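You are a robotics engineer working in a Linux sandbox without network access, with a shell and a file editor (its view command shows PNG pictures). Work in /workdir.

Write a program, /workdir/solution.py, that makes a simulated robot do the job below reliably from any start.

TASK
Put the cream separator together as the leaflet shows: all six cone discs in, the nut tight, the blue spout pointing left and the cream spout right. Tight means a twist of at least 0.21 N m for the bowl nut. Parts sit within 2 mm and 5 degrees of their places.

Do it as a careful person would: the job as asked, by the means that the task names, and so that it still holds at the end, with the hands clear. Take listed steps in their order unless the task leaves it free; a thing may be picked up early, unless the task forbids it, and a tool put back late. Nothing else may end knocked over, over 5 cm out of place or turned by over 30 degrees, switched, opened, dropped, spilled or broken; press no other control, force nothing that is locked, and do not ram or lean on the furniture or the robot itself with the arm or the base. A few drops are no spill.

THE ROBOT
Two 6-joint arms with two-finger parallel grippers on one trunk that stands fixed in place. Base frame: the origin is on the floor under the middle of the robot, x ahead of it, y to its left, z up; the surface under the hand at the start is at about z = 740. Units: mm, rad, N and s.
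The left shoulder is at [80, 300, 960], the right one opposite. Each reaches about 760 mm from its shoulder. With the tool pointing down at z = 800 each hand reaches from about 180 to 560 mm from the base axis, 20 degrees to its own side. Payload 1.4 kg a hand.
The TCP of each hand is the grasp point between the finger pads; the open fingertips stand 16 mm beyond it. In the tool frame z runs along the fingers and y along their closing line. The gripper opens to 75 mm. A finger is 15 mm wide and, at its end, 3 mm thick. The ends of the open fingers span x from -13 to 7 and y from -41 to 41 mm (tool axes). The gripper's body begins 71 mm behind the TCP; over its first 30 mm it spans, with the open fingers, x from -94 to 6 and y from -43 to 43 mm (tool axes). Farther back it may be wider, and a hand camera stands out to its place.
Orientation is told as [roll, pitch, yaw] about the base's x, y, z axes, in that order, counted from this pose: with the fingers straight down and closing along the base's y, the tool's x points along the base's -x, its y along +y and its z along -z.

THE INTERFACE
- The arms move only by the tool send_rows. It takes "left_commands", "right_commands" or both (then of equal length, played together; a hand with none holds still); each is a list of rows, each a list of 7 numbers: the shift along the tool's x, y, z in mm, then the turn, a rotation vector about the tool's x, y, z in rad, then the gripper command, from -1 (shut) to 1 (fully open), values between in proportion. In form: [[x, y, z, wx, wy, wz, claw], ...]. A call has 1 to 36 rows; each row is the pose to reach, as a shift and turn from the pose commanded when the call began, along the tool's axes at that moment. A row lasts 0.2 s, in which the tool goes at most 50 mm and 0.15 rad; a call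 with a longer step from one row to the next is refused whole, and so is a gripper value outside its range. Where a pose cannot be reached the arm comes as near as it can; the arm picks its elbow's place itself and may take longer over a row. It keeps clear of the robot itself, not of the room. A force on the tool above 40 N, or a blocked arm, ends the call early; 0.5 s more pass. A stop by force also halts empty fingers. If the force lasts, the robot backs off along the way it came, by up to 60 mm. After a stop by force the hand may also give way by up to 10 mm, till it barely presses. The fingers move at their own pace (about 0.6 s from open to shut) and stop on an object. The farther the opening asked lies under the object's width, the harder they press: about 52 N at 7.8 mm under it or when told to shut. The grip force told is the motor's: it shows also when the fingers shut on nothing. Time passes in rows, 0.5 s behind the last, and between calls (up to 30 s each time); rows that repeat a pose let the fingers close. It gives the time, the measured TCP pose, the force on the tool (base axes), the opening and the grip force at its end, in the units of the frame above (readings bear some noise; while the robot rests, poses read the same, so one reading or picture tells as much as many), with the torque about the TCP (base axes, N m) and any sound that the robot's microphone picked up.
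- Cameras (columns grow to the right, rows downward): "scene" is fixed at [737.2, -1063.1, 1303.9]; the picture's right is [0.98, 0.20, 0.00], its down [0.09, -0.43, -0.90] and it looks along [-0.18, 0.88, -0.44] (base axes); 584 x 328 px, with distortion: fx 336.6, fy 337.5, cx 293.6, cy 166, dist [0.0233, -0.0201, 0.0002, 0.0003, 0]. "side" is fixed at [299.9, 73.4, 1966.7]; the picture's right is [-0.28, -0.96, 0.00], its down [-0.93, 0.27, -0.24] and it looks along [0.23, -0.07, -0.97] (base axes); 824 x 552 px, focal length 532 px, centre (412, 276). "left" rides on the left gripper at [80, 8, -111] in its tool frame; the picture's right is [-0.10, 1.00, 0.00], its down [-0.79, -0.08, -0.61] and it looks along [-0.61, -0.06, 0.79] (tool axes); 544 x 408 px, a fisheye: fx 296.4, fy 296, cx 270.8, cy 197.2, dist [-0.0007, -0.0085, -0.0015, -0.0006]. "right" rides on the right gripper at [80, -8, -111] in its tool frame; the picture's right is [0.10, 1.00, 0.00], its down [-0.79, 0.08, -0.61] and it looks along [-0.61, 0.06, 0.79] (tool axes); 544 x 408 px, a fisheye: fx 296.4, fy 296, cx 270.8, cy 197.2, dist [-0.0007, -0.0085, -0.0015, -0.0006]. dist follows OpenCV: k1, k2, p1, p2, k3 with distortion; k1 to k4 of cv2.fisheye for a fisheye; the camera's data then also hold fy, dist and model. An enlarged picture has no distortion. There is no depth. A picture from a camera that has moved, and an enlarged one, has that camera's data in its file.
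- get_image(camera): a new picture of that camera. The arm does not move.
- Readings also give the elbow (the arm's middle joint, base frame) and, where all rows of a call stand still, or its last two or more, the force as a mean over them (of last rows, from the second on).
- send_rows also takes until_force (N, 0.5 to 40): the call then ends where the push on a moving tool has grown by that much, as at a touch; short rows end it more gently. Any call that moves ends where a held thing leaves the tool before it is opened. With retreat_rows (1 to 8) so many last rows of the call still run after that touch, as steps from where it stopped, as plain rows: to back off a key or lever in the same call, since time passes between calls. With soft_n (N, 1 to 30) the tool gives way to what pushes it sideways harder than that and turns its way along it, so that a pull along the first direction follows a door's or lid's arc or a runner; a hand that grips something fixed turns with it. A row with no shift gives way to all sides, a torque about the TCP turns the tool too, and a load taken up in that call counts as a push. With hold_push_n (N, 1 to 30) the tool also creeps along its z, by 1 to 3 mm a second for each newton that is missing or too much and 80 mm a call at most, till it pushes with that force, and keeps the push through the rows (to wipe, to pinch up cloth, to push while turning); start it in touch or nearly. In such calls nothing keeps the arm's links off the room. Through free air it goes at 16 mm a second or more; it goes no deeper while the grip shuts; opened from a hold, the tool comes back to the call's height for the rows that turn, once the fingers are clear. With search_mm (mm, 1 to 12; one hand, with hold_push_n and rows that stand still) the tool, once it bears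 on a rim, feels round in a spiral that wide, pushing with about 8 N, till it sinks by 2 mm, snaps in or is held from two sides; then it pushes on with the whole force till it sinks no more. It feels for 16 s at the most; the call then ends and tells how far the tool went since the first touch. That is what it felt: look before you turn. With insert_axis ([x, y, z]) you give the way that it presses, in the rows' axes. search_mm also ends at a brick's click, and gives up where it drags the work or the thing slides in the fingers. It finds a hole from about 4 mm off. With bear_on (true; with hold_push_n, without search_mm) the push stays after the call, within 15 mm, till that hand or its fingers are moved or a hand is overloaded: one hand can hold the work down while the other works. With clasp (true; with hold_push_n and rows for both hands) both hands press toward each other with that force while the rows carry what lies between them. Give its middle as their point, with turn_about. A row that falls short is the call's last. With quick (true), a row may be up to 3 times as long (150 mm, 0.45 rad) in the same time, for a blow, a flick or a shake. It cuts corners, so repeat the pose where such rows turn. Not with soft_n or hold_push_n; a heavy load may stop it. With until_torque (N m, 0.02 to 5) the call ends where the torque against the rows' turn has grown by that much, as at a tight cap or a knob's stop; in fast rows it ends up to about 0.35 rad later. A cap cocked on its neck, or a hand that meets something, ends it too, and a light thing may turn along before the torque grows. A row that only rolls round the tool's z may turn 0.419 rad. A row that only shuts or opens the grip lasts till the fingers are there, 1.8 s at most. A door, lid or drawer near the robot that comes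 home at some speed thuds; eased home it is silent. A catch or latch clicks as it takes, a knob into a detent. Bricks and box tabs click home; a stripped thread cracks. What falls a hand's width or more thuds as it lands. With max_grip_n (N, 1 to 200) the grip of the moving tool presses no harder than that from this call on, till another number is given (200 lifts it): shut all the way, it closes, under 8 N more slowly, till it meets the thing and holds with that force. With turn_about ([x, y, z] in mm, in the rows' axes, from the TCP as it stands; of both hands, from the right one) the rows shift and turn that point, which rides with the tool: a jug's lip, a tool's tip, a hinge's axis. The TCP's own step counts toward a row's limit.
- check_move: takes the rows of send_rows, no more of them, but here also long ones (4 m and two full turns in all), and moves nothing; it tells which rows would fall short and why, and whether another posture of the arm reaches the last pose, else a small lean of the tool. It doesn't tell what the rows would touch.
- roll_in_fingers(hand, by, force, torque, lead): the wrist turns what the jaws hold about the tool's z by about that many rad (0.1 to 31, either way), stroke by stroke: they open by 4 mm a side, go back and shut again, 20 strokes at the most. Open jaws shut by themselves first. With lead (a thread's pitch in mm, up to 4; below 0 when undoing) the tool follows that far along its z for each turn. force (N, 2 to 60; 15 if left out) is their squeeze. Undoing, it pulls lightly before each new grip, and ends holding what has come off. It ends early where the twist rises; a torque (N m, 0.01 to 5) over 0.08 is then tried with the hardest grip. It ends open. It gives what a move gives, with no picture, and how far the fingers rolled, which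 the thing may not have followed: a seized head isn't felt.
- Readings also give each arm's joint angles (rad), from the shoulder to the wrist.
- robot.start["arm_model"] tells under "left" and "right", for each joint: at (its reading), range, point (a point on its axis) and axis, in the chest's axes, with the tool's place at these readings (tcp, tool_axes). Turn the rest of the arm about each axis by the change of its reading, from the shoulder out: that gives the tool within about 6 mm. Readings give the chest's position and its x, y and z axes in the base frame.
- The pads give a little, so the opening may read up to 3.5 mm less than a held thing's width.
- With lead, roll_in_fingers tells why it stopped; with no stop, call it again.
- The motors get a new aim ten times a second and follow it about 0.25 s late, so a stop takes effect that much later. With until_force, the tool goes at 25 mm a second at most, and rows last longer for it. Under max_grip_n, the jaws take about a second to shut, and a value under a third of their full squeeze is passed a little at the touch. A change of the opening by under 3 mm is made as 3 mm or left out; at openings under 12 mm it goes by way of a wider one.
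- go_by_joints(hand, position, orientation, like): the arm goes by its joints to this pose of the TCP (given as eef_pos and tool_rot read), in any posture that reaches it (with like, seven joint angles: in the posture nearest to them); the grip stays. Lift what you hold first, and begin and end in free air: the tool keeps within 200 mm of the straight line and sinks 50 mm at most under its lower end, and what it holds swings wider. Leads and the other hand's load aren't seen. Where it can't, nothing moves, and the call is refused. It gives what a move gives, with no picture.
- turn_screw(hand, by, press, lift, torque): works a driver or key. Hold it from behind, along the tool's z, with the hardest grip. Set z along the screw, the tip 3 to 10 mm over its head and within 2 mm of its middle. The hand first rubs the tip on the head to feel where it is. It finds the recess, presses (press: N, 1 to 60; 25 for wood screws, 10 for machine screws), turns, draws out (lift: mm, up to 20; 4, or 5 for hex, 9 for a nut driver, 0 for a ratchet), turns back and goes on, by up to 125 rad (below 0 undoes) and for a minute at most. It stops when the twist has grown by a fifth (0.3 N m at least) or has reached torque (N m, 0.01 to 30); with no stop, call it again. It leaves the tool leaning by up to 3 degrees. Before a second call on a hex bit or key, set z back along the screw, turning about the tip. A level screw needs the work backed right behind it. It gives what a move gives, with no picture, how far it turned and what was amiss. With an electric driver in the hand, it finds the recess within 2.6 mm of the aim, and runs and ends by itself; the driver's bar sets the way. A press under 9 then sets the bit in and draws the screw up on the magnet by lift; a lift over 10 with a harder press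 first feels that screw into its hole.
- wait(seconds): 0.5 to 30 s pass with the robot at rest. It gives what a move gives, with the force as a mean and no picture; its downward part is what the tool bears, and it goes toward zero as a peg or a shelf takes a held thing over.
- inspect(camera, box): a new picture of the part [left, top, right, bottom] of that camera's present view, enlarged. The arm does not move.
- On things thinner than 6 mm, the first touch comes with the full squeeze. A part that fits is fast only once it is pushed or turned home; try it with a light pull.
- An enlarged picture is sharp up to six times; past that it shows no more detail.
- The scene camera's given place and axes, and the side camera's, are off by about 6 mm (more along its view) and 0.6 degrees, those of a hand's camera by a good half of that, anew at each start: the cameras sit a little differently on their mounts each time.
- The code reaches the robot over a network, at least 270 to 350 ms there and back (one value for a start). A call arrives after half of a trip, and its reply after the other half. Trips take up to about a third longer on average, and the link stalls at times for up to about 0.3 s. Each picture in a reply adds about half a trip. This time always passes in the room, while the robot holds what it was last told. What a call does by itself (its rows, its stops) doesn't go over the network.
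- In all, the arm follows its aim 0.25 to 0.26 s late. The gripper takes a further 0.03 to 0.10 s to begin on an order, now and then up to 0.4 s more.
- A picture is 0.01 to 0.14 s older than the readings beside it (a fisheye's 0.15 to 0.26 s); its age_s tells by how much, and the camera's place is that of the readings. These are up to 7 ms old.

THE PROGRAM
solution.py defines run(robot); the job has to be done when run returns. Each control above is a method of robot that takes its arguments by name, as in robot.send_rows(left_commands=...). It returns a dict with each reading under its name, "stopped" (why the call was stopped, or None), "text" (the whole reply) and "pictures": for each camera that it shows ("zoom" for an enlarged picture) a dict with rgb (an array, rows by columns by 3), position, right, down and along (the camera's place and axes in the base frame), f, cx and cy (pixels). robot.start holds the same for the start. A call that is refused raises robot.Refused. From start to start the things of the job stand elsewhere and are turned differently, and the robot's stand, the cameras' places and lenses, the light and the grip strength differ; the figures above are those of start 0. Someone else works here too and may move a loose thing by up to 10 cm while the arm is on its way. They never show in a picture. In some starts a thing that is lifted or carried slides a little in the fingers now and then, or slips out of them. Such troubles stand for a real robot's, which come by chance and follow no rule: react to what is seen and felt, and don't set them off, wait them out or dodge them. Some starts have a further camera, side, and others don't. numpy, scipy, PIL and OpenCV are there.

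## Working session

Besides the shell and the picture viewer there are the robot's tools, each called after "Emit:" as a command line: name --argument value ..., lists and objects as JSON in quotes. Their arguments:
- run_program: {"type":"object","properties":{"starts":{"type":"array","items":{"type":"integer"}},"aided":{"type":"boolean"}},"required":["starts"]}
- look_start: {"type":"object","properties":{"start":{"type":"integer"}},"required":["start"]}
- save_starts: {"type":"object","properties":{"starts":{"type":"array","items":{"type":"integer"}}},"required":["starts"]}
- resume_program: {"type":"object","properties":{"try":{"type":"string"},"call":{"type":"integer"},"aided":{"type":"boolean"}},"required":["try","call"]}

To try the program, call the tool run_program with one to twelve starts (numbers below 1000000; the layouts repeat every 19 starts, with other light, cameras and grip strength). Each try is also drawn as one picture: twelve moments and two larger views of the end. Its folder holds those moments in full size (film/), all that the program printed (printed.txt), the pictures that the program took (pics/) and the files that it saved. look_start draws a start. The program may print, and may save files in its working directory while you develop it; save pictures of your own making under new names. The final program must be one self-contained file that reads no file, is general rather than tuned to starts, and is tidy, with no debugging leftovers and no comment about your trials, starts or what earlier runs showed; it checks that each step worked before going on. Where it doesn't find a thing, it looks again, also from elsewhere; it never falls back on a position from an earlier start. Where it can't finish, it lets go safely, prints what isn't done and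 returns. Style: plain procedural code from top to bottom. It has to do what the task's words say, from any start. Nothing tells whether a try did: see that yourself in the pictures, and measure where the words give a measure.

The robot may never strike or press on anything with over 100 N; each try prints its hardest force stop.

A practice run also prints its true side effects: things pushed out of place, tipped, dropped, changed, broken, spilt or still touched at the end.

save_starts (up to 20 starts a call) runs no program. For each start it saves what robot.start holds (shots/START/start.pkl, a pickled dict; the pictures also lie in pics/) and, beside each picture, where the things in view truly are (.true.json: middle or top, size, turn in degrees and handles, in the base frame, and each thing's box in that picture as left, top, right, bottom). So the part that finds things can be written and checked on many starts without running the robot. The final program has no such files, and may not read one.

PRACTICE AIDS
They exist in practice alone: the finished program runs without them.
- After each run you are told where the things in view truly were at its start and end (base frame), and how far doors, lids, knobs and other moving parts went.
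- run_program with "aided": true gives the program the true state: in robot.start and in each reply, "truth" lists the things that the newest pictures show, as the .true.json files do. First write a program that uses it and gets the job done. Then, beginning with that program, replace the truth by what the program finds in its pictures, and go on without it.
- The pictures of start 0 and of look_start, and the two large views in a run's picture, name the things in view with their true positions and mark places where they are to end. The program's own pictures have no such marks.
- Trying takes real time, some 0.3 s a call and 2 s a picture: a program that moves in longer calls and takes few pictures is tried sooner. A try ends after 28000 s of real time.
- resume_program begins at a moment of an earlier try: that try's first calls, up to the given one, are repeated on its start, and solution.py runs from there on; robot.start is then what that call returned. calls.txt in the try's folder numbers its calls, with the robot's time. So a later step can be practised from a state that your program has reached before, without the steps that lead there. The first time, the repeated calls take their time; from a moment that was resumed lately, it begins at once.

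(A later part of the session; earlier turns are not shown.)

```bash
cd /workdir; cat src/05*.py src/06*.py src/08*.py
```

```text
# ---------------------------------------------------------------- what is believed
# One Kalman filter holds all that is uncertain, six numbers to a slot: each arm's joint offsets, the seat of its
# shoulder and of its camera, its play at the last few pictures, and the pose of each part.

SLOTS, PLAY_SLOTS = 38, 8
SHOULDER_DROOP = -0.9 * DEG
DEAD_BAND = np.array([0.15, 0.38, 0.29, 0.28, 0.22, 0.21]) * DEG
world = SimpleNamespace()


def new_slot():
    world.used += 1
    return world.used - 1


def reset_slot(slot, spread, axes=np.eye(6)):
    span = slice(6 * slot, 6 * slot + 6)
    world.mean[slot] = 0
    world.cov[span] = world.cov[:, span] = 0
    world.cov[span, span] = axes @ np.diag(np.square(spread)) @ axes.T
    return slot


def spread_of(across, up, lean, yaw=0.0):
    return [across, across, up, lean * DEG, lean * DEG, yaw * DEG]


def reset_lead(arm):
    """Each joint's aim lies ahead of it by its sag, and by its friction the way it moves."""
    arm.lead, arm.doubt = np.c_[np.zeros(6), DEAD_BAND], np.tile(np.diag([0.3 * DEG, 0.06 * DEG]) ** 2, (6, 1, 1))


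def start_belief(robot):
    world.robot, world.used, world.parts, world.arms = robot, 0, {}, {}
    world.mean, world.cov = np.zeros((SLOTS, 6)), np.zeros((6 * SLOTS, 6 * SLOTS))
    world.slots = {name: new_slot() for name in ['base', *ORDER]}
    for hand in SIDE:
        world.arms[hand] = SimpleNamespace(
            offsets=reset_slot(new_slot(), np.array([0.7, 0.8, 0.8, 2.4, 1.6, 2.5]) * DEG),
            seat=reset_slot(new_slot(), spread_of(1.2, 1.2, 0.45)), lens=new_slot(),
            plays=[new_slot() for _ in range(PLAY_SLOTS)], moved=True, grip=1.0)
        reset_lead(world.arms[hand])
    note(robot.start)
    for hand, arm in world.arms.items():
        arm.aim, arm.mount = arm.read, inverse(arm.read) @ camera_pose(robot.start['pictures'][hand])
        arm.home, arm.home_joints = arm.read[:3, 3], arm.joints
        arm.bias = arm.read[:3, :3] @ (CAMERA_ON_HAND * [1, SIDE[hand], 1] - arm.mount[:3, 3])
        arm.mount[:3, 3] = CAMERA_ON_HAND * [1, SIDE[hand], 1]
        reset_slot(arm.lens, [2, 2, 4.5, 0.3 * DEG, 0.3 * DEG, 0.3 * DEG], np.kron(np.eye(2), arm.mount[:3, :3]))
        world.mean[arm.seat] = np.r_[-arm.bias, 0, SHOULDER_DROOP, 0]


def note(reply):
    """Keeps the readings of a reply."""
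    for hand, arm in world.arms.items():
        axes = Rotation.from_euler('xyz', reply[hand + '_tool_rot']).as_matrix() @ DOWN
        arm.read = pose(reply[hand + '_eef_pos'], axes)
        arm.joints = backward(shifted(arm.read, -shoulder(hand)))[0]
        arm.opening, arm.force = reply[hand + '_grip_width'], np.array(reply[hand + '_ft_force'])
        arm.torque = np.array(reply[hand + '_ft_torque'])
    return reply


def stance():
    return {hand: (arm.joints, arm.plays[0]) for hand, arm in world.arms.items()}


def seat_pose(hand):
    """The shoulder's pose, such that the TCP read true at the start, where the arm was zeroed."""
    arm = world.arms[hand]
    seat = nudged(pose(arm.home), world.mean[arm.seat])
    return seat @ pose(-forward(arm.home_joints + world.mean[arm.offsets])[:3, 3])


def tool_pose(hand, then=None):
    """Where the tool truly is (or was, in an earlier stance)."""
    arm, (joints, play) = world.arms[hand], (then or stance())[hand]
    return nudged(seat_pose(hand) @ forward(joints + world.mean[arm.offsets]), world.mean[play])


def joints_for(hand, T):
    """What the joints read when the tool is truly at T, and how far the arm could still stretch."""
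    arm = world.arms[hand]
    joints, slack = backward(inverse(seat_pose(hand)) @ nudged(T, -world.mean[arm.plays[0]]))
    return joints - world.mean[arm.offsets], slack


def lens_pose(hand):
    arm = world.arms[hand]
    return nudged(arm.mount, world.mean[arm.lens])


def eye_pose(picture):
    return tool_pose(picture['hand'], picture['stance']) @ lens_pose(picture['hand'])


def believe(name, on, T, spread):
    """From now on the part is at T on the bench (None), in a hand or on the base."""
    axes = np.kron(np.eye(2), T[:3, :3] if on in SIDE else np.eye(3))
    world.parts[name] = SimpleNamespace(kind=kind_of(name), on=on, T=T, slot=reset_slot(world.slots[name], spread, axes))


def loosen(name, spread):
    """Allows for a part having shifted that much since it was last seen."""
    part = world.parts[name]
    axes, span = np.kron(np.eye(2), part.T[:3, :3]), slice(6 * part.slot, 6 * part.slot + 6)
    world.cov[span, span] += axes @ np.diag(np.square(spread)) @ axes.T


def local_pose(name):
    part = world.parts[name]
    return nudged(part.T, world.mean[part.slot])


def part_pose(name, then=None):
    on = world.parts[name].on
    return (np.eye(4) if on is None else tool_pose(on, then) if on in SIDE else part_pose(on, then)) @ local_pose(name)


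def slots_of(name, then):
    if name is None:
        return set()
    if name in SIDE:
        return {world.arms[name].offsets, world.arms[name].seat, then[name][1]}
    return {world.parts[name].slot} | slots_of(world.parts[name].on, then)


def linearise(predict, slots):
    """A predicted pose, its covariance with the whole state, and its own."""
    T, slope = predict(), np.zeros((6, 6 * SLOTS))
    for slot in slots:
        for k in range(6):
            world.mean[slot, k] += 1e-5
            slope[:, 6 * slot + k] = difference(predict(), T) / 1e-5
            world.mean[slot, k] -= 1e-5
    shared = world.cov @ slope.T
    return T, shared, slope @ shared


def learn(shared, prior, change, information):
    """Takes in that a predicted pose is better off by `change`, known with that information."""
    gain = np.linalg.solve(prior, shared.T).T
    world.mean += (gain @ change).reshape(-1, 6)
    world.cov -= gain @ (prior - np.linalg.inv(np.linalg.inv(prior) + information)) @ gain.T


def pin(name, height):
    """Takes in that a part stands level at this height."""
    T, shared, prior = linearise(lambda: local_pose(name), [world.parts[name].slot])
    information = np.diag([0, 0, 0.25 ** -2, (0.25 * DEG) ** -2, (0.25 * DEG) ** -2, 0])
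    error = difference(pose([*T[:2, 3], height], spin(2, yaw_of(T))), T)
    learn(shared, prior, np.linalg.solve(information + np.linalg.inv(prior), information @ error), information)


# ---------------------------------------------------------------- seeing

def take_picture(hand, box=None):
    """A picture from the hand, taken again if the arm had not yet come to rest."""
    arm = world.arms[hand]
    if arm.moved:
        arm.plays, arm.moved = arm.plays[-1:] + arm.plays[:-1], False
        reset_slot(arm.plays[0], spread_of(1.2, 1, 0.17, 0.17))
    for _ in range(3):
        if box is None:
            picture = world.robot.get_image(camera=hand)['pictures'][hand]
        else:
            picture = world.robot.inspect(camera=hand, box=[int(v) for v in box])['pictures']['zoom']
        if np.linalg.norm((arm.read @ arm.mount)[:3, 3] - arm.bias - picture['position']) < 1:
            break
        note(world.robot.wait(seconds=0.5))
    return dict(picture, hand=hand, stance=stance(), opening=arm.opening)


def mask_hand(picture, fingers=True):
    """Marks the pixels that the hand's own body, and its fingers, leave free."""
    rows, columns = picture['rgb'].shape[:2]
    free = np.zeros((rows, columns), np.uint8)
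    free[2:-2, 2:-2] = 1
    shapes = [np.array([(9, -130, -60), (9, 130, -60), (60, 130, -100), (60, -130, -100)], float)]
    if fingers:
        finger = np.vstack([FINGER_OUTER[::-1], FINGER_INNER, [(-58, 0, -62), (7, 0, -66)]])
        shapes += [(finger + [0, picture['opening'] / 2, 0]) * [1, sign, 1] for sign in (1, -1)]
    for corners in shapes:
        line = np.vstack([np.linspace(a, b, 12) for a, b in zip(corners, np.roll(corners, -1, 0))])
        pixels = project(picture, carry_points(inverse(lens_pose(picture['hand'])), line))
        cv2.fillPoly(free, [np.round(np.clip(pixels, -20000, 20000)).astype(np.int32)], 0)
    if picture.get('model') == 'fisheye':
        y, x = np.mgrid[:rows, :columns]
        free[np.hypot(x - picture['cx'], y - picture['cy']) > 1.04 * picture['f']] = 0
    margin = 2 * int(2.5 + picture['f'] / 200) + 1
    picture['free'] = cv2.erode(free, np.ones((margin, margin), np.uint8)) > 0
    find_edges(picture)
    return picture


def refine(picture, T, expected, prior, edges_at):
    """Slides a pose onto the nearest edges: the pose, the information in them, and the share of them that fit."""
    stiffness = np.linalg.inv(prior)
    for half in (5, 4, 3, 3):
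        pixels, normals, weights, moves = drawn(picture, T, edges_at(T, 3.5))
        if len(pixels) < 12:
            return T, np.zeros((6, 6)), 0.0
        offsets, clear = edge_offsets(picture, pixels, normals, half)
        across, step = np.einsum('ni,nik->nk', normals, moves), np.zeros(6)
        for _ in range(4):
            trust = weights * clear / (1 + ((offsets - across @ step) / (half / 5)) ** 2)
            trust *= min(1, 40 / weights.sum()) / 0.35 ** 2
            information = (across * trust[:, None]).T @ across
            step = np.linalg.solve(information + stiffness,
                                   across.T @ (trust * offsets) - stiffness @ difference(T, expected))
        T = nudged(T, step)
    fitting = np.minimum(1, 1.5 * clear) * np.exp(-0.5 * ((offsets - across @ step) / 0.9) ** 2)
    return T, information, fitting @ weights / (weights.sum() + 3)


def match(picture, expected, prior, edges_at):
    """The pose near the expected one (both in the camera's frame) that fits the picture best."""
    root = np.linalg.cholesky(prior)
    pixels, normals, weights, moves = drawn(picture, expected, edges_at(expected, 7))
    if len(pixels) < 10:
        return expected, np.zeros((6, 6)), 0.0
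    results = []
    for change in search(picture, pixels, normals, weights, moves @ root):
        results.append(refine(picture, nudged(expected, root @ change), expected, prior, edges_at))
    return max(results, key=lambda r: r[2] - 0.004 * np.sum(np.linalg.solve(root, difference(r[0], expected)) ** 2))


def onto_tube(picture, T, edges):
    """A spout's pose, turned about its axis till the tube's outline lies best on the picture's edges."""
    tube = [column[np.hypot(*edges[0][:, :2].T) > 64] for column in edges]
    yaws, scores = np.arange(-12, 12.1, 0.4) * DEG, []
    for yaw in yaws:
        pixels, normals, weights, _ = drawn(picture, T @ pose(axes=spin(2, yaw)), tube)
        share = edge_score(picture, 2, pixels[None], normals, weights)[0] if weights.sum() > 8 else 0
        scores.append(share - 0.01 * (yaw / (3 * DEG)) ** 2)
    return T @ pose(axes=spin(2, yaws[np.argmax(scores)]))


def blockers_of(name, picture):
    """The solids of other parts that may stand between the camera and this one."""
    eye = eye_pose(picture)[:3, 3]
    sight = carry_points(part_pose(name, picture['stance']), [0, 0, HEIGHT[world.parts[name].kind] / 2]) - eye
    found = []
    for other, part in world.parts.items():
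        T = part_pose(other, picture['stance'])
        offset = T[:3, 3] - eye
        along = np.clip(offset @ sight / (sight @ sight), 0, 1)
        size = RADIUS[world.parts[name].kind] + RADIUS[part.kind] + HEIGHT[part.kind] + 75 * part.kind.endswith('spout')
        if other != name and np.linalg.norm(offset - along * sight) < size + 20:
            found += solids(part.kind, T)
    return found


def observe(picture, name, need=0.5):
    """The share of a part's outline that shows near its believed place; if that is enough, learns from it."""
    if 'free' not in picture:
        mask_hand(picture)
    hand, then, kind = picture['hand'], picture['stance'], world.parts[name].kind
    expected, shared, prior = linearise(lambda: inverse(eye_pose(picture)) @ part_pose(name, then),
                                        slots_of(name, then) | slots_of(hand, then) | {world.arms[hand].lens})
    back = inverse(eye_pose(picture))
    blockers = [(shape, back @ T) for shape, T in blockers_of(name, picture)]

    def edges_at(T, pixels):
        return part_edges(kind, T, np.zeros(3), pixels * np.linalg.norm(T[:3, 3]) / picture['f'], blockers)

    size = np.median(np.r_[np.hypot(*edges_at(expected, 7)[0][:, :2].T), RADIUS[kind]])
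    depth = np.r_[expected[:3, 3], 0, 0, 0] * max(0.007, 0.25 / size)
    prior = prior + np.diag(np.square([0.1] * 3 + [0.25 * DEG] * 3)) + np.outer(depth, depth)
    T, information, fit = match(picture, expected, prior, edges_at)
    if kind.endswith('spout') and fit > 0:
        T, information, fit = refine(picture, onto_tube(picture, T, edges_at(T, 3.5)), expected, prior, edges_at)
    if fit >= need:
        learn(shared, prior, difference(T, expected), information)
    return fit


def observe_fingers(picture):
    """Finds the fingers in a picture, which tells how the camera sits on the hand."""
    hand, picture = picture['hand'], mask_hand(dict(picture), fingers=False)
    expected, shared, prior = linearise(lambda: inverse(lens_pose(hand)), [world.arms[hand].lens])
    prior = prior + np.diag(np.square([0.15] * 3 + [0.1 * DEG] * 3))
    edges = finger_edges(picture['opening'])
    T, information, fit = match(picture, expected, prior, lambda *_: edges)
    if fit >= 0.45:
        learn(shared, prior, difference(T, expected), information)


def zoom_box(hand, names, margin=12):
    """The square of the hand camera's view that holds these parts; None if they need the whole view."""
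    picture = world.robot.start['pictures'][hand]
    back = inverse(tool_pose(hand) @ lens_pose(hand))
    pixels = [project(picture, carry_points(T, circle(r, z, 12)))
              for name in names for shape, T in solids(kind_of(name), back @ part_pose(name))
              for r, z, weight in SECTION[shape] if weight and (shape != 'base' or z > 100)]
    pixels = np.clip(np.vstack(pixels), 0, [544, 300])
    low, high = pixels.min(0), pixels.max(0)
    half = max((high - low).max() / 2 + margin, 55)
    middle = np.clip((low + high) / 2, half, [544 - half, 408 - half])
    return np.r_[middle - half, middle + half] if half < 175 else None


# ---------------------------------------------------------------- moving

STIFFNESS = np.array([80, 80, 80, 10, 10, 10]) * 1000.0
WEIGHT = {'ring': 0, 'disc': 0.15, 'necked disc': 0.3, 'hood': 1.8, 'nut': 0.3, 'milk spout': 1.3, 'cream spout': 1.1,
          'chamber': 1.2, 'float': 0.2, 'can': 2.0}


def held_by(hand):
    return next((name for name, part in world.parts.items() if part.on == hand), None)


def send(hand, aims, opening=None, **options):
    """Sends the poses to aim at in one call, and keeps track of the last one."""
    arm = world.arms[hand]
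    if opening is not None:
        arm.grip = float(np.clip(opening / 37.5 - 1, -1, 1))
    steps = [inverse(arm.aim) @ T for T in aims]
    rows = [[*map(float, T[:3, 3]), *map(float, turn_vector(T[:3, :3])), arm.grip] for T in steps]
    reply = note(world.robot.send_rows(**{hand + '_commands': rows}, **options))
    arm.aim, arm.moved = arm.read if reply['stopped'] else aims[-1], True
    return reply


def anchor(hand):
    """Tells the arm, in free air, to be where it is, so that its aim is known exactly."""
    arm = world.arms[hand]
    arm.aim, arm.moved = arm.read, True
    angles = Rotation.from_matrix(arm.aim[:3, :3] @ DOWN).as_euler('xyz')
    note(world.robot.go_by_joints(hand=hand, position=arm.aim[:3, 3].tolist(), orientation=angles.tolist()))


def between(start, end, step, swing=0.11):
    change = difference(end, start)
    count = int(np.ceil(max(np.linalg.norm(change[:3]) / step, np.linalg.norm(change[3:]) / swing, 1e-6)))
    return [nudged(start, change * k / count) for k in range(1, count + 1)]


def strain(joints, point, force):
    """How far ahead of the joints their aims must lie for a point of the tool to exert this force."""
    here = carry_points(forward(joints), point)
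    return np.array([(carry_points(forward(joints + 1e-4 * e), point) - here) @ force / 1e-4 for e in np.eye(6)]) / STIFFNESS


def adapt(arm, error, ways, travelled):
    """Learns each joint's sag and friction from where it came to rest; the sag changes as the arm travels."""
    arm.doubt[:, 0, 0] += (0.03 * DEG) ** 2 + (0.25 * DEG) ** 2 * min(1, travelled)
    arm.doubt[:, 1, 1] += (0.015 * DEG) ** 2 * (0.1 + min(1, travelled))
    slope = np.c_[np.abs(ways), ways]
    shared = np.einsum('jab,jb->ja', arm.doubt, slope)
    gain = shared / ((shared * slope).sum(1, keepdims=True) + (0.18 * DEG) ** 2)
    arm.doubt -= gain[:, :, None] * shared[:, None]
    arm.lead = np.clip(arm.lead + gain * error[:, None], [-1.5 * DEG, 0.03 * DEG], [1.5 * DEG, 0.7 * DEG])


def follow(hand, path, forces=None, opening=None, free=False, **options):
    """Takes the tool through true poses, one to a row, leading each joint by its sag, its friction and its load."""
    arm, name, aims = world.arms[hand], held_by(hand), []
    point = carry_points(local_pose(name), [0, 0, HEIGHT[world.parts[name].kind] / 2]) if name else np.zeros(3)
    lift = np.array([0, 0, WEIGHT[world.parts[name].kind] if name else 0])
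    (sag, friction), start, reached, ways = arm.lead.T, arm.joints, arm.joints, np.zeros(6)
    for k, T in enumerate(path):
        joints = joints_for(hand, T)[0]
        led = joints + friction * np.clip((joints - reached) / (0.06 * DEG), -1, 1)
        step = np.clip(reached, led - friction, led + friction) - reached
        reached, ways = reached + step, np.where(np.abs(step) > 1e-6, np.sign(step), ways)
        led += sag + strain(joints, point, lift if forces is None else lift + forces[k])
        aims += between(aims[-1] if aims else arm.aim, shifted(forward(led), shoulder(hand)), 48, 0.145)
    for first in range(0, len(aims), 32):
        piece = aims[first:first + 32]
        if send(hand, piece + piece[-1:] * (3 if first + 32 >= len(aims) else 0), opening, **options)['stopped']:
            return False
    if free and reach_margin(hand, path[-1]) > -1 and np.abs(reached - arm.joints).max() < 2 * DEG:
        adapt(arm, reached - arm.joints, ways, np.linalg.norm(reached - start))
    return True


def eased(start, end, step):
    """The poses from start to end, one to a row, with a gentle start and a gentle stop."""
    change = difference(end, start)
    length = max(np.linalg.norm(change[:3]) / step, np.linalg.norm(change[3:]) / 0.13)
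    t = np.linspace(0, 1, int(1.9 * length) + 5)[1:]
    return [nudged(start, change * share) for share in t ** 3 * (10 - 15 * t + 6 * t * t)]


def move(hand, *stops, step=44, free=True, **options):
    """Takes the tool through true poses along straight lines."""
    path = [tool_pose(hand)]
    for stop in stops:
        path += eased(path[-1], stop, step)
    return follow(hand, path[1:], free=free, **options)


def settle(hand, T, within=1.2, tries=3, free=True):
    """Corrects the tool's pose till it, or the part that it holds, is that near to where it should be, sideways."""
    point = local_pose(held_by(hand)) if held_by(hand) else np.eye(4)
    for _ in range(tries):
        error = difference(T @ point, tool_pose(hand) @ point)
        if np.linalg.norm(error[:2]) < within and abs(error[2]) < 1.9 and np.linalg.norm(error[3:]) < 0.9 * DEG:
            break
        move(hand, T, step=10, free=free)


def ease_off(hand):
    """Aims the arm at where it is, so that it presses on nothing."""
    follow(hand, [tool_pose(hand)])


def set_grip(hand, opening, force=200):
    arm = world.arms[hand]
    send(hand, [arm.aim] * (6 if force < 200 else 3), opening, max_grip_n=force)
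    return arm.opening
```

```bash
cd /workdir; cat src/11*.py src/12*.py
```

```text
# ---------------------------------------------------------------- handling the parts

SEEN, THREAD = 0.42, 2.0
OTHER = {'left': 'right', 'right': 'left'}


def look(hand, *names, wide=False):
    """Takes one picture, and tells for each of the parts whether it shows near its believed place."""
    picture = take_picture(hand, None if wide else zoom_box(hand, names))
    return [observe(picture, name, SEEN) >= SEEN for name in names]


def parking(hand):
    """Out of the other hand's way, with the separator in the camera's view."""
    place = np.array([370, 400 * SIDE[hand], 1060])
    way = (part_pose('base')[:3, 3] if 'base' in world.parts else [620, 0, 0]) - place
    return pose(place, tool_axes(60 * DEG, np.arctan2(way[1], way[0]) + 30 * DEG * SIDE[hand]))


def park(hand):
    if np.linalg.norm(difference(parking(hand), tool_pose(hand)) * [1, 1, 1, 300, 300, 300]) > 50:
        travel(hand, parking(hand), 75)


def holds(hand, name):
    width = GRIP[kind_of(name)].width
    return max(width - 4, 0.4 * width) < world.arms[hand].opening < width + 4


def foot_of(name):
    return part_pose(name)[2, 3] - part_pose('base')[2, 3]


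def below(name):
    """The last part on the base that shows beneath this one."""
    earlier = [other for other in ORDER[1:ORDER.index(name)] if other not in ('nut', 'float')]
    return [other for other in earlier if other in world.parts and world.parts[other].on == 'base'][-1:]


def look_from_both(hand, name):
    """Both hands look at a part over the base; tells whether either saw it together with what it goes on."""
    lower = below(name)
    near = look(hand, name, *(['base'] if ORDER.index(name) < ORDER.index('cream spout') else []), *lower)
    far = look(OTHER[hand], 'base', *lower, name)
    return near[0] and any(near[1:]) or far[-1] and any(far[:-1])


def let_go(hand, name):
    """Eases off the part's weight and whatever the hand presses on, opens, and rises till the fingers are clear."""
    way = GRIP[kind_of(name)]
    believe(name, None, part_pose(name), spread_of(2, 4, 2, 2))
    ease_off(hand)
    set_grip(hand, way.opening)
    move(hand, drawn_in(hand, raised(tool_pose(hand), way.top - way.low + 25)), step=15)


def lose(hand, name):
    print(f'The {kind_of(name)} has left the fingers.')
    del world.parts[name]
    set_grip(hand, GRIP[kind_of(name)].opening)


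def reach_for(hand, name, grip, opening):
    """Brings the fingers to a grip on a part, by sight; False if the part isn't there or is beyond reach."""
    def tool(height):
        return raised(upright(part_pose(name)) @ grip, height)

    park(OTHER[hand])
    travel(hand, drawn_in(hand, tool(75)), opening)
    loosen(name, spread_of(3, 2, 0.5, 2))
    if not look(hand, name, wide=True)[0]:
        del world.parts[name]
        return False
    if reach_margin(hand, tool(0)) < -1:
        return False
    above = GRIP[kind_of(name)].top - carry_points(grip, FINGER_CORNER)[2] + 10
    move(hand, tool(above), step=25)
    look(hand, name)
    settle(hand, tool(above), 2, 2)
    flat = 0 < carry_points(grip, FINGER_CORNER)[2] < 2
    move(hand, tool(2 * flat), step=10, free=opening > 0 and not flat)
    settle(hand, tool(2 * flat), tries=3 if opening else 0, free=not flat)
    if flat:
        follow(hand, [tool(0)] * 5, np.linspace(0, 1, 5)[:, None] * [0, 0, -2])
    return True


def draw_near(name):
    """Slides a part that is too far for a proper grip toward the robot."""
    step = plan_drawing(name, 45)
    if step is None:
        return False
    hand, way = step.hand, GRIP[kind_of(name)]
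    if reach_for(hand, name, step.grip, step.opening):
        if step.opening:
            set_grip(hand, 0, way.force)
        start, T = tool_pose(hand), upright(part_pose(name))
        path = [start] * 5 + eased(start, shifted(start, step.way), 6)
        press = np.array([0, 0, 0.6 * WEIGHT[kind_of(name)] if step.opening else -1.5])
        follow(hand, path, np.minimum(1, np.arange(len(path)) / 4)[:, None] * press)
        ease_off(hand)
        set_grip(hand, step.opening)
        move(hand, drawn_in(hand, raised(tool_pose(hand), 30)), step=12)
        believe(name, None, shifted(T, 0.8 * step.way), spread_of(14, 0.5, 0.3, 12))
        travel(hand, view_of(hand, part_pose(name)[:3, 3] + [0, 0, 50]), 75)
        if not look(hand, name, wide=True)[0]:
            del world.parts[name]
    return True


def take(hand, name, grip):
    """Picks a part up, and finds how it sits in the fingers."""
    way, on_base = GRIP[kind_of(name)], world.parts[name].on == 'base'
    if not reach_for(hand, name, grip, way.opening):
        return False
    set_grip(hand, 0, way.force)
    if not holds(hand, name):
        let_go(hand, name)
        return False
    rise = max(10, WAY_DOWN[name].arrival - foot_of(name)) if on_base else 40
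    believe(name, hand, inverse(tool_pose(hand)) @ part_pose(name), spread_of(1.5, 1.5, 3, 2))
    move(hand, drawn_in(hand, raised(tool_pose(hand), rise)), step=12)
    if not holds(hand, name):
        lose(hand, name)
        return False
    if not look(hand, name)[0]:
        loosen(name, spread_of(4, 4, 8, 5))
        look(hand, name)
    return True


def carry(hand, name, goal):
    """Takes the held part to a pose of the tool; False if it slips out on the way."""
    for _ in range(3):
        arrived = travel(hand, goal)
        if not holds(hand, name):
            lose(hand, name)
            return False
        if arrived:
            break
    return True


def set_down(hand, name, spot):
    """Sets the held part on the bench, pointing as the spot does if the hand can turn so far."""
    kind, grip = kind_of(name), inverse(local_pose(name))
    spot = raised(spot, max(0, 1 - carry_points(grip, FINGER_CORNER)[2]))
    if name not in POINTING:
        tools = spot @ pose(axes=spin(2, TURNS)) @ grip
        spot = spot @ pose(axes=spin(2, TURNS[np.argmin(effort(hand, kind, tools, raised(tools, 30), spot, obstacles()))]))
    if carry(hand, name, drawn_in(hand, raised(spot @ grip, 35))):
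        move(hand, raised(spot @ grip, -1), step=10, free=False)
        let_go(hand, name)
        T = upright(part_pose(name))
        believe(name, None, raised(T, TABLE - T[2, 3]), spread_of(4, 0.5, 0.3, 2))


def put_aside(hand, name):
    """Sets the held part down on the free place nearest to the middle of the bench."""
    spots = free_spots(name, obstacles())
    if spots:
        spot, costs = min(spots, key=lambda s: s[1].min() + np.linalg.norm(s[0][:2, 3] - [450, 0]) / 50)
        set_down(hand, name, spot @ pose(axes=spin(2, TURNS[costs.argmin()])))


def over_base(hand, name, yaw, height, aside=(0, 0)):
    """The tool's pose that has the held part on the spindle's line, slanted no more than the reach demands."""
    kind, T = kind_of(name), shifted(on_axis(height, yaw), [*aside, 0])
    for slant in np.arange(0, GRIP[kind].slant + 7 * DEG, DEG):
        tool = slanted(kind, T, inverse(local_pose(name)), slant)
        if joints_for(hand, tool)[1] > 7:
            break
    return tool


def wiggle(hand, tool, sideways, down):
    """Presses the held part lightly down from where it is, and nudges it to all sides."""
    angles = 2.83 * (np.arange(18) // 2)
    forces = np.c_[sideways * np.cos(angles), sideways * np.sin(angles), np.full(18, -down)]
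    follow(hand, [tool] * 20, np.vstack([forces, [(0, 0, -down)] * 2]))


def lower(hand, name, yaw, height):
    """Lowers the held part to a height on the spindle; False if it stays caught."""
    for sideways, down in ((0, 0), (1.5, 1.5), (2.5, 2), (3.5, 3)):
        if sideways:
            wiggle(hand, over_base(hand, name, yaw, foot_of(name)), sideways, down)
        move(hand, over_base(hand, name, yaw, height), step=9, free=False)
        if foot_of(name) < height + 6.5 or not holds(hand, name):
            return True
    return False


def opening_for(name):
    """How far off the spindle's line the middle of the rim lies that a part goes into."""
    if ORDER.index(name) <= ORDER.index('milk spout'):
        return np.zeros(2)
    return (part_pose(below(name)[0])[:3, 3] - on_axis(WAY_DOWN[name].seat)[:3, 3])[:2]


def line_up(hand, name, yaw, height, within=0.9):
    """Brings the held part over its place by sight."""
    for attempt in range(3):
        loosen(name, np.array(spread_of(1.5, 1.5, 2, 2)) * (1 + attempt))
        seen = look_from_both(hand, name)
        goal = over_base(hand, name, yaw, height, opening_for(name))
        near = np.linalg.norm(difference(goal, tool_pose(hand))[:2]) < 4
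        settle(hand, goal, within, 4)
        if near and seen:
            break


def thread_on(hand, name, yaws):
    """Lowers the held part over the spindle."""
    down = WAY_DOWN[name]
    for yaw in np.resize(yaws, 4):
        line_up(hand, name, yaw, down.arrival)
        move(hand, over_base(hand, name, yaw, down.hover), step=12)
        line_up(hand, name, yaw, down.hover, 0.7)
        if all(lower(hand, name, yaw, height) for height in down.gates):
            break
        move(hand, over_base(hand, name, yaw, down.arrival), step=12)


def nest(hand, name, yaws):
    """Lowers the held part into the rim beneath it, and there as near to the spindle's line as the play allows.
    Feet and rims are not quite round, so a part that catches is lifted and tried turned by a few degrees."""
    down = WAY_DOWN[name]
    line_up(hand, name, yaws[0], down.arrival, 1.5)
    for yaw in np.resize(yaws, 12):
        move(hand, over_base(hand, name, yaw, down.hover, opening_for(name)), step=12)
        line_up(hand, name, yaw, down.hover, 0.7)
        move(hand, over_base(hand, name, yaw, down.seat + 1.5, opening_for(name)), step=6, free=False)
        if foot_of(name) > down.seat + 2.5:
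            wiggle(hand, over_base(hand, name, yaw, foot_of(name), opening_for(name)), 0.5, 0.8)
        loosen(name, spread_of(0.5, 0.5, 0.7, 0.7))
        look_from_both(hand, name)
        if foot_of(name) < down.seat + 3:
            aside = opening_for(name)
            aside *= max(0, 1 - 0.7 / (np.linalg.norm(aside) + 1e-9))
            settle(hand, over_base(hand, name, yaw, down.seat + 1.2, aside), 0.5, 8, free=False)
            if foot_of(name) < down.seat + 3.5:
                return
        if not holds(hand, name):
            return
        move(hand, raised(tool_pose(hand), 5), step=6, free=False)


def set_on(hand, name):
    """Brings the held part over the spindle, lowers it and lets go; False if it doesn't get there."""
    turns = np.zeros(1) if name in POINTING else np.arange(96) * 3.75 * DEG
    costs = base_effort(hand, name, pose(axes=spin(2, turns)) @ inverse(local_pose(name)), obstacles(), spare=3)
    if not np.isfinite(costs).any():
        put_aside(hand, name)
        return False
    choices = [np.flatnonzero((np.arange(len(turns)) - costs.argmin()) % 6 == k) for k in (0, 2, 4, 1, 5, 3)]
    yaws = [POINTING.get(name, 0) + turns[c[costs[c].argmin()]] for c in choices if np.isfinite(costs[c]).any()]
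    if not carry(hand, name, over_base(hand, name, yaws[0], WAY_DOWN[name].arrival)):
        return False
    (thread_on if WAY_DOWN[name].gates else nest)(hand, name, yaws)
    let_go(hand, name)
    return True


def ring_shows(hand):
    """Whether the ring's black shows round the foot of the spindle."""
    picture = take_picture(hand, zoom_box(hand, ['base']))
    observe(picture, 'base', SEEN)
    x, y = pixels_of(picture, carry_points(inverse(eye_pose(picture)) @ seated('ring'), circle(34.5, 3.5, 48))).T
    darkest = cv2.erode(cv2.blur(picture['rgb'], (3, 3)).max(2), np.ones((5, 5), np.uint8))
    return np.mean(picture['free'][y, x] & (darkest[y, x] < 0.55 * np.median(picture['rgb']))) > 0.35


def check_seat(hand, name, T):
    """Looks where a part that was let go at T has come to rest on the base; it is forgotten if it isn't there."""
    seat, T = WAY_DOWN[name].seat, inverse(part_pose('base')) @ T
    fall, play = max(0, T[2, 3] - seat), 0.7 if kind_of(name) in ON_SPINDLE else 2
    for other in below(name) if play > 1 else []:
        loosen(other, spread_of(0.7, 0, 0, 0.5))
    believe(name, 'base', pose([0, 0, seat], spin(2, yaw_of(T))), spread_of(play, 1.5, 1.5, 3))
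    if play > 1 or name == 'ring':
        travel(hand, view_of(hand, on_axis(seat + 20)[:3, 3]), 75)
    if name == 'ring':
        if not ring_shows(hand):
            del world.parts[name]
        return
    if not look_from_both(hand, name):
        believe(name, 'base', pose([0, 0, seat + fall / 2 + 5], spin(2, yaw_of(T))), spread_of(3, fall / 2 + 8, 5, 5))
        if not look_from_both(hand, name) or name in DISCS and foot_of(name) < seat - 2.5:
            del world.parts[name]
            return
    if name == 'float':
        park(hand)
        travel(OTHER[hand], view_of(OTHER[hand], on_axis(seat + 20)[:3, 3]), 75)
        look(OTHER[hand], 'chamber', name)
    if name != 'nut' and np.isfinite(miss(name)):
        pin(name, seat)


def miss(name):
    """How far a part is off its place, in shares of what is allowed; infinite if it doesn't sit on the base."""
    if name not in world.parts or world.parts[name].on != 'base':
        return np.inf
    T, seat = local_pose(name), WAY_DOWN[name].seat
    if T[2, 3] - seat > (5 if name == 'float' else 2.4) or lean_of(T) > (6 if name in DISCS else 3.5) * DEG:
        return np.inf
    aside = 0 if kind_of(name) in ON_SPINDLE else np.linalg.norm(T[:2, 3])
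    return max(aside / 2, abs(wrap(yaw_of(T) - POINTING.get(name, yaw_of(T)))) / (5 * DEG))


def view_of(hand, point):
    """A pose from which the hand's camera looks down on a point, past the fingers."""
    way = point - shoulder(hand)
    heading = np.arctan2(way[1], way[0])
    axes = tool_axes(38 * DEG, heading)
    return drawn_in(hand, pose(point + spin(2, heading) @ [-220, 0, 140] - axes @ CAMERA_ON_HAND, axes))


def nut_tool(foot, heading):
    return on_axis(foot + 1.5, heading) @ grip_pose('nut', 75 * DEG)


def widest_swing(hand):
    """The headings, clockwise, through which a hand can best carry the nut round."""
    headings = np.arange(140, -141, -5) * DEG
    tools = nut_tool(NUT_DOWN, headings)
    costs = effort(hand, 'nut', tools, raised(tools, 20), on_axis(NUT_DOWN), obstacles('nut'))
    costs[np.abs(joints_for(hand, tools)[0][:, 4]) > 56 * DEG] = np.inf
    for count in range(26, 7, -1):
        sums = np.convolve(np.minimum(costs, 1e3), np.ones(count), 'valid')
        first = np.argmin(sums)
        if costs[first:first + count].max() < 3:
            return headings[first:first + count]
    return headings[:0]


def tighten():
    """Screws the nut down stroke by stroke, till it stands on the hood and twice in a row stops the hand's turn."""
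    swings = {hand: widest_swing(hand) for hand in SIDE}
    hand = max(SIDE, key=lambda hand: len(swings[hand]))
    arm, swing = world.arms[hand], swings[hand]
    if not len(swing):
        return False
    park(OTHER[hand])
    foot, stops, gripped = foot_of('nut'), 0, False
    for stroke in range(50):
        if gripped:
            heading = np.arctan2(*tool_pose(hand)[1::-1, 2])
            headings = np.linspace(heading, swing[0], 3 + int(abs(swing[0] - heading) / 0.13))
            follow(hand, nut_tool(foot, np.r_[headings[1:], swing[0]]), free=True)
        else:
            reset_lead(arm)
            travel(hand, drawn_in(hand, nut_tool(foot + 25, swing[len(swing) // 2])), 50)
            look_from_both(hand, 'nut')
            foot = foot_of('nut')
            move(hand, nut_tool(foot + 16, swing[0]))
            look_from_both(hand, 'nut')
            move(hand, nut_tool(foot, swing[0]), step=10)
        settle(hand, nut_tool(foot, swing[0]))
        set_grip(hand, 0, 30)
        gripped, push = holds(hand, 'nut'), np.tile([0, 0, -1.5 if stroke < 3 else -0.3], (len(swing), 1))
        free = gripped and follow(hand, nut_tool(foot, swing[1:]), push, until_torque=0.3)
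        turned = swing[0] - np.arctan2(*tool_pose(hand)[1::-1, 2])
        gripped = holds(hand, 'nut') and abs(tool_pose(hand)[2, 3] - nut_tool(foot, 0)[2, 3]) < 5
        ease_off(hand)
        set_grip(hand, 50)
        foot = max(NUT_DOWN, foot - THREAD * turned / (2 * np.pi))
        believe('nut', 'base', pose([0, 0, foot]), spread_of(0.3, 1.5, 0.5))
        if not gripped:
            move(hand, raised(tool_pose(hand), 25), step=12, free=False)
        elif not free or stroke % 4 == 3:
            look_from_both(hand, 'nut')
            foot = foot_of('nut')
        stops = stops + 1 if gripped and not free and foot < NUT_DOWN + 1.5 else 0
        if stops == 2:
            break
    move(hand, raised(tool_pose(hand), 25), step=12)
    return stops == 2


# ---------------------------------------------------------------- the job

# Where a hand goes to look over the bench: x, y toward its own side, z, tilt and heading toward its own side.
FIRST_VIEWS = [(350, 330, 1030, 12, 15), (340, 230, 1030, 18, -35), (360, 300, 1020, 36, -12)]
OTHER_VIEWS = [(430, 380, 1050, 25, 25), (440, 180, 1080, 30, -30), (300, 150, 1000, 8, -40)]


def survey(views):
    pictures = []
    for hand in SIDE:
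        park(OTHER[hand])
        for x, y, z, tilt, heading in views:
            travel(hand, pose([x, y * SIDE[hand], z], tool_axes(tilt * DEG, heading * DEG * SIDE[hand])), 75)
            pictures.append(mask_hand(take_picture(hand)))
    return pictures


def first_look():
    """Finds how the cameras sit, the base and the parts."""
    pictures = []
    for hand, arm in world.arms.items():
        pictures.append(dict(world.robot.start['pictures'][hand], hand=hand, stance=stance(), opening=arm.opening))
        observe_fingers(pictures[-1])
        anchor(hand)
    for hand in SIDE:
        for x, y, z, tilt, heading in FIRST_VIEWS:
            move(hand, pose([x, y * SIDE[hand], z], tool_axes(tilt * DEG, heading * DEG * SIDE[hand])))
            pictures.append(take_picture(hand))
        observe_fingers(pictures[-3])
        move(hand, parking(hand))
    pictures = [mask_hand(picture) for picture in pictures]
    if not find_base(pictures):
        return False
    find_missing(pictures)
    note_fixtures()
    discs = sorted((world.parts[name] for name in DISCS if name in world.parts), key=lambda part: part.T[0, 3])
    for name, part in zip(DISCS, discs):
        world.parts[name], world.slots[name] = part, part.slot
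    return True


def find_again(name):
    """Looks over the bench anew, where any part may have been moved, and at last for this part on the base."""
    for views in (FIRST_VIEWS, OTHER_VIEWS):
        pictures = survey(views)
        known = {other: part_pose(other) for other, part in world.parts.items() if part.on is None and other != 'base'}
        for other in known:
            loosen(other, spread_of(2, 0, 0, 2))
            borne_out(pictures, other)
        find_missing(pictures)
        for other in known.keys() - world.parts.keys():
            believe(other, None, known[other], spread_of(3, 0.5, 0.3, 2))
        if name in world.parts:
            return True
    park('left')
    travel('right', view_of('right', seated(name)[:3, 3]))
    check_seat('right', name, seated(name))
    return name in world.parts


def make_ready(name):
    """Finds a part, and shifts it on the bench till a hand can take it straight to the base; gives that step."""
    for _ in range(12):
        if name not in world.parts and not find_again(name) or miss(name) < 0.6:
            return None
        step = plan(name)
        if step is None:
            if world.parts[name].on == 'base' or not draw_near(name):
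                return None
        elif step.spot is None:
            return step
        elif take(step.hand, name, step.grip):
            set_down(step.hand, name, step.spot)
    return None


def fit(name):
    """Gets one part into its place, and sets it anew if it is near the limits of what is allowed."""
    for attempt in range(7):
        step = make_ready(name)
        if step and take(step.hand, name, step.grip) and set_on(step.hand, name):
            check_seat(step.hand, name, part_pose(name))
        if not step or miss(name) < 0.7 + 0.1 * attempt:
            break
    return np.isfinite(miss(name)) and (name != 'nut' or tighten())


def run(robot):
    start_belief(robot)
    left_to_do = list(ORDER)
    if first_look():
        while left_to_do and fit(left_to_do[0]):
            if left_to_do.pop(0) == 'nut':
                for name in ('chamber', 'float', 'can'):
                    make_ready(name)
        for hand in SIDE:
            park(hand)
    print('Not done: ' + ', '.join(left_to_do) if left_to_do else 'The separator is put together.')
```

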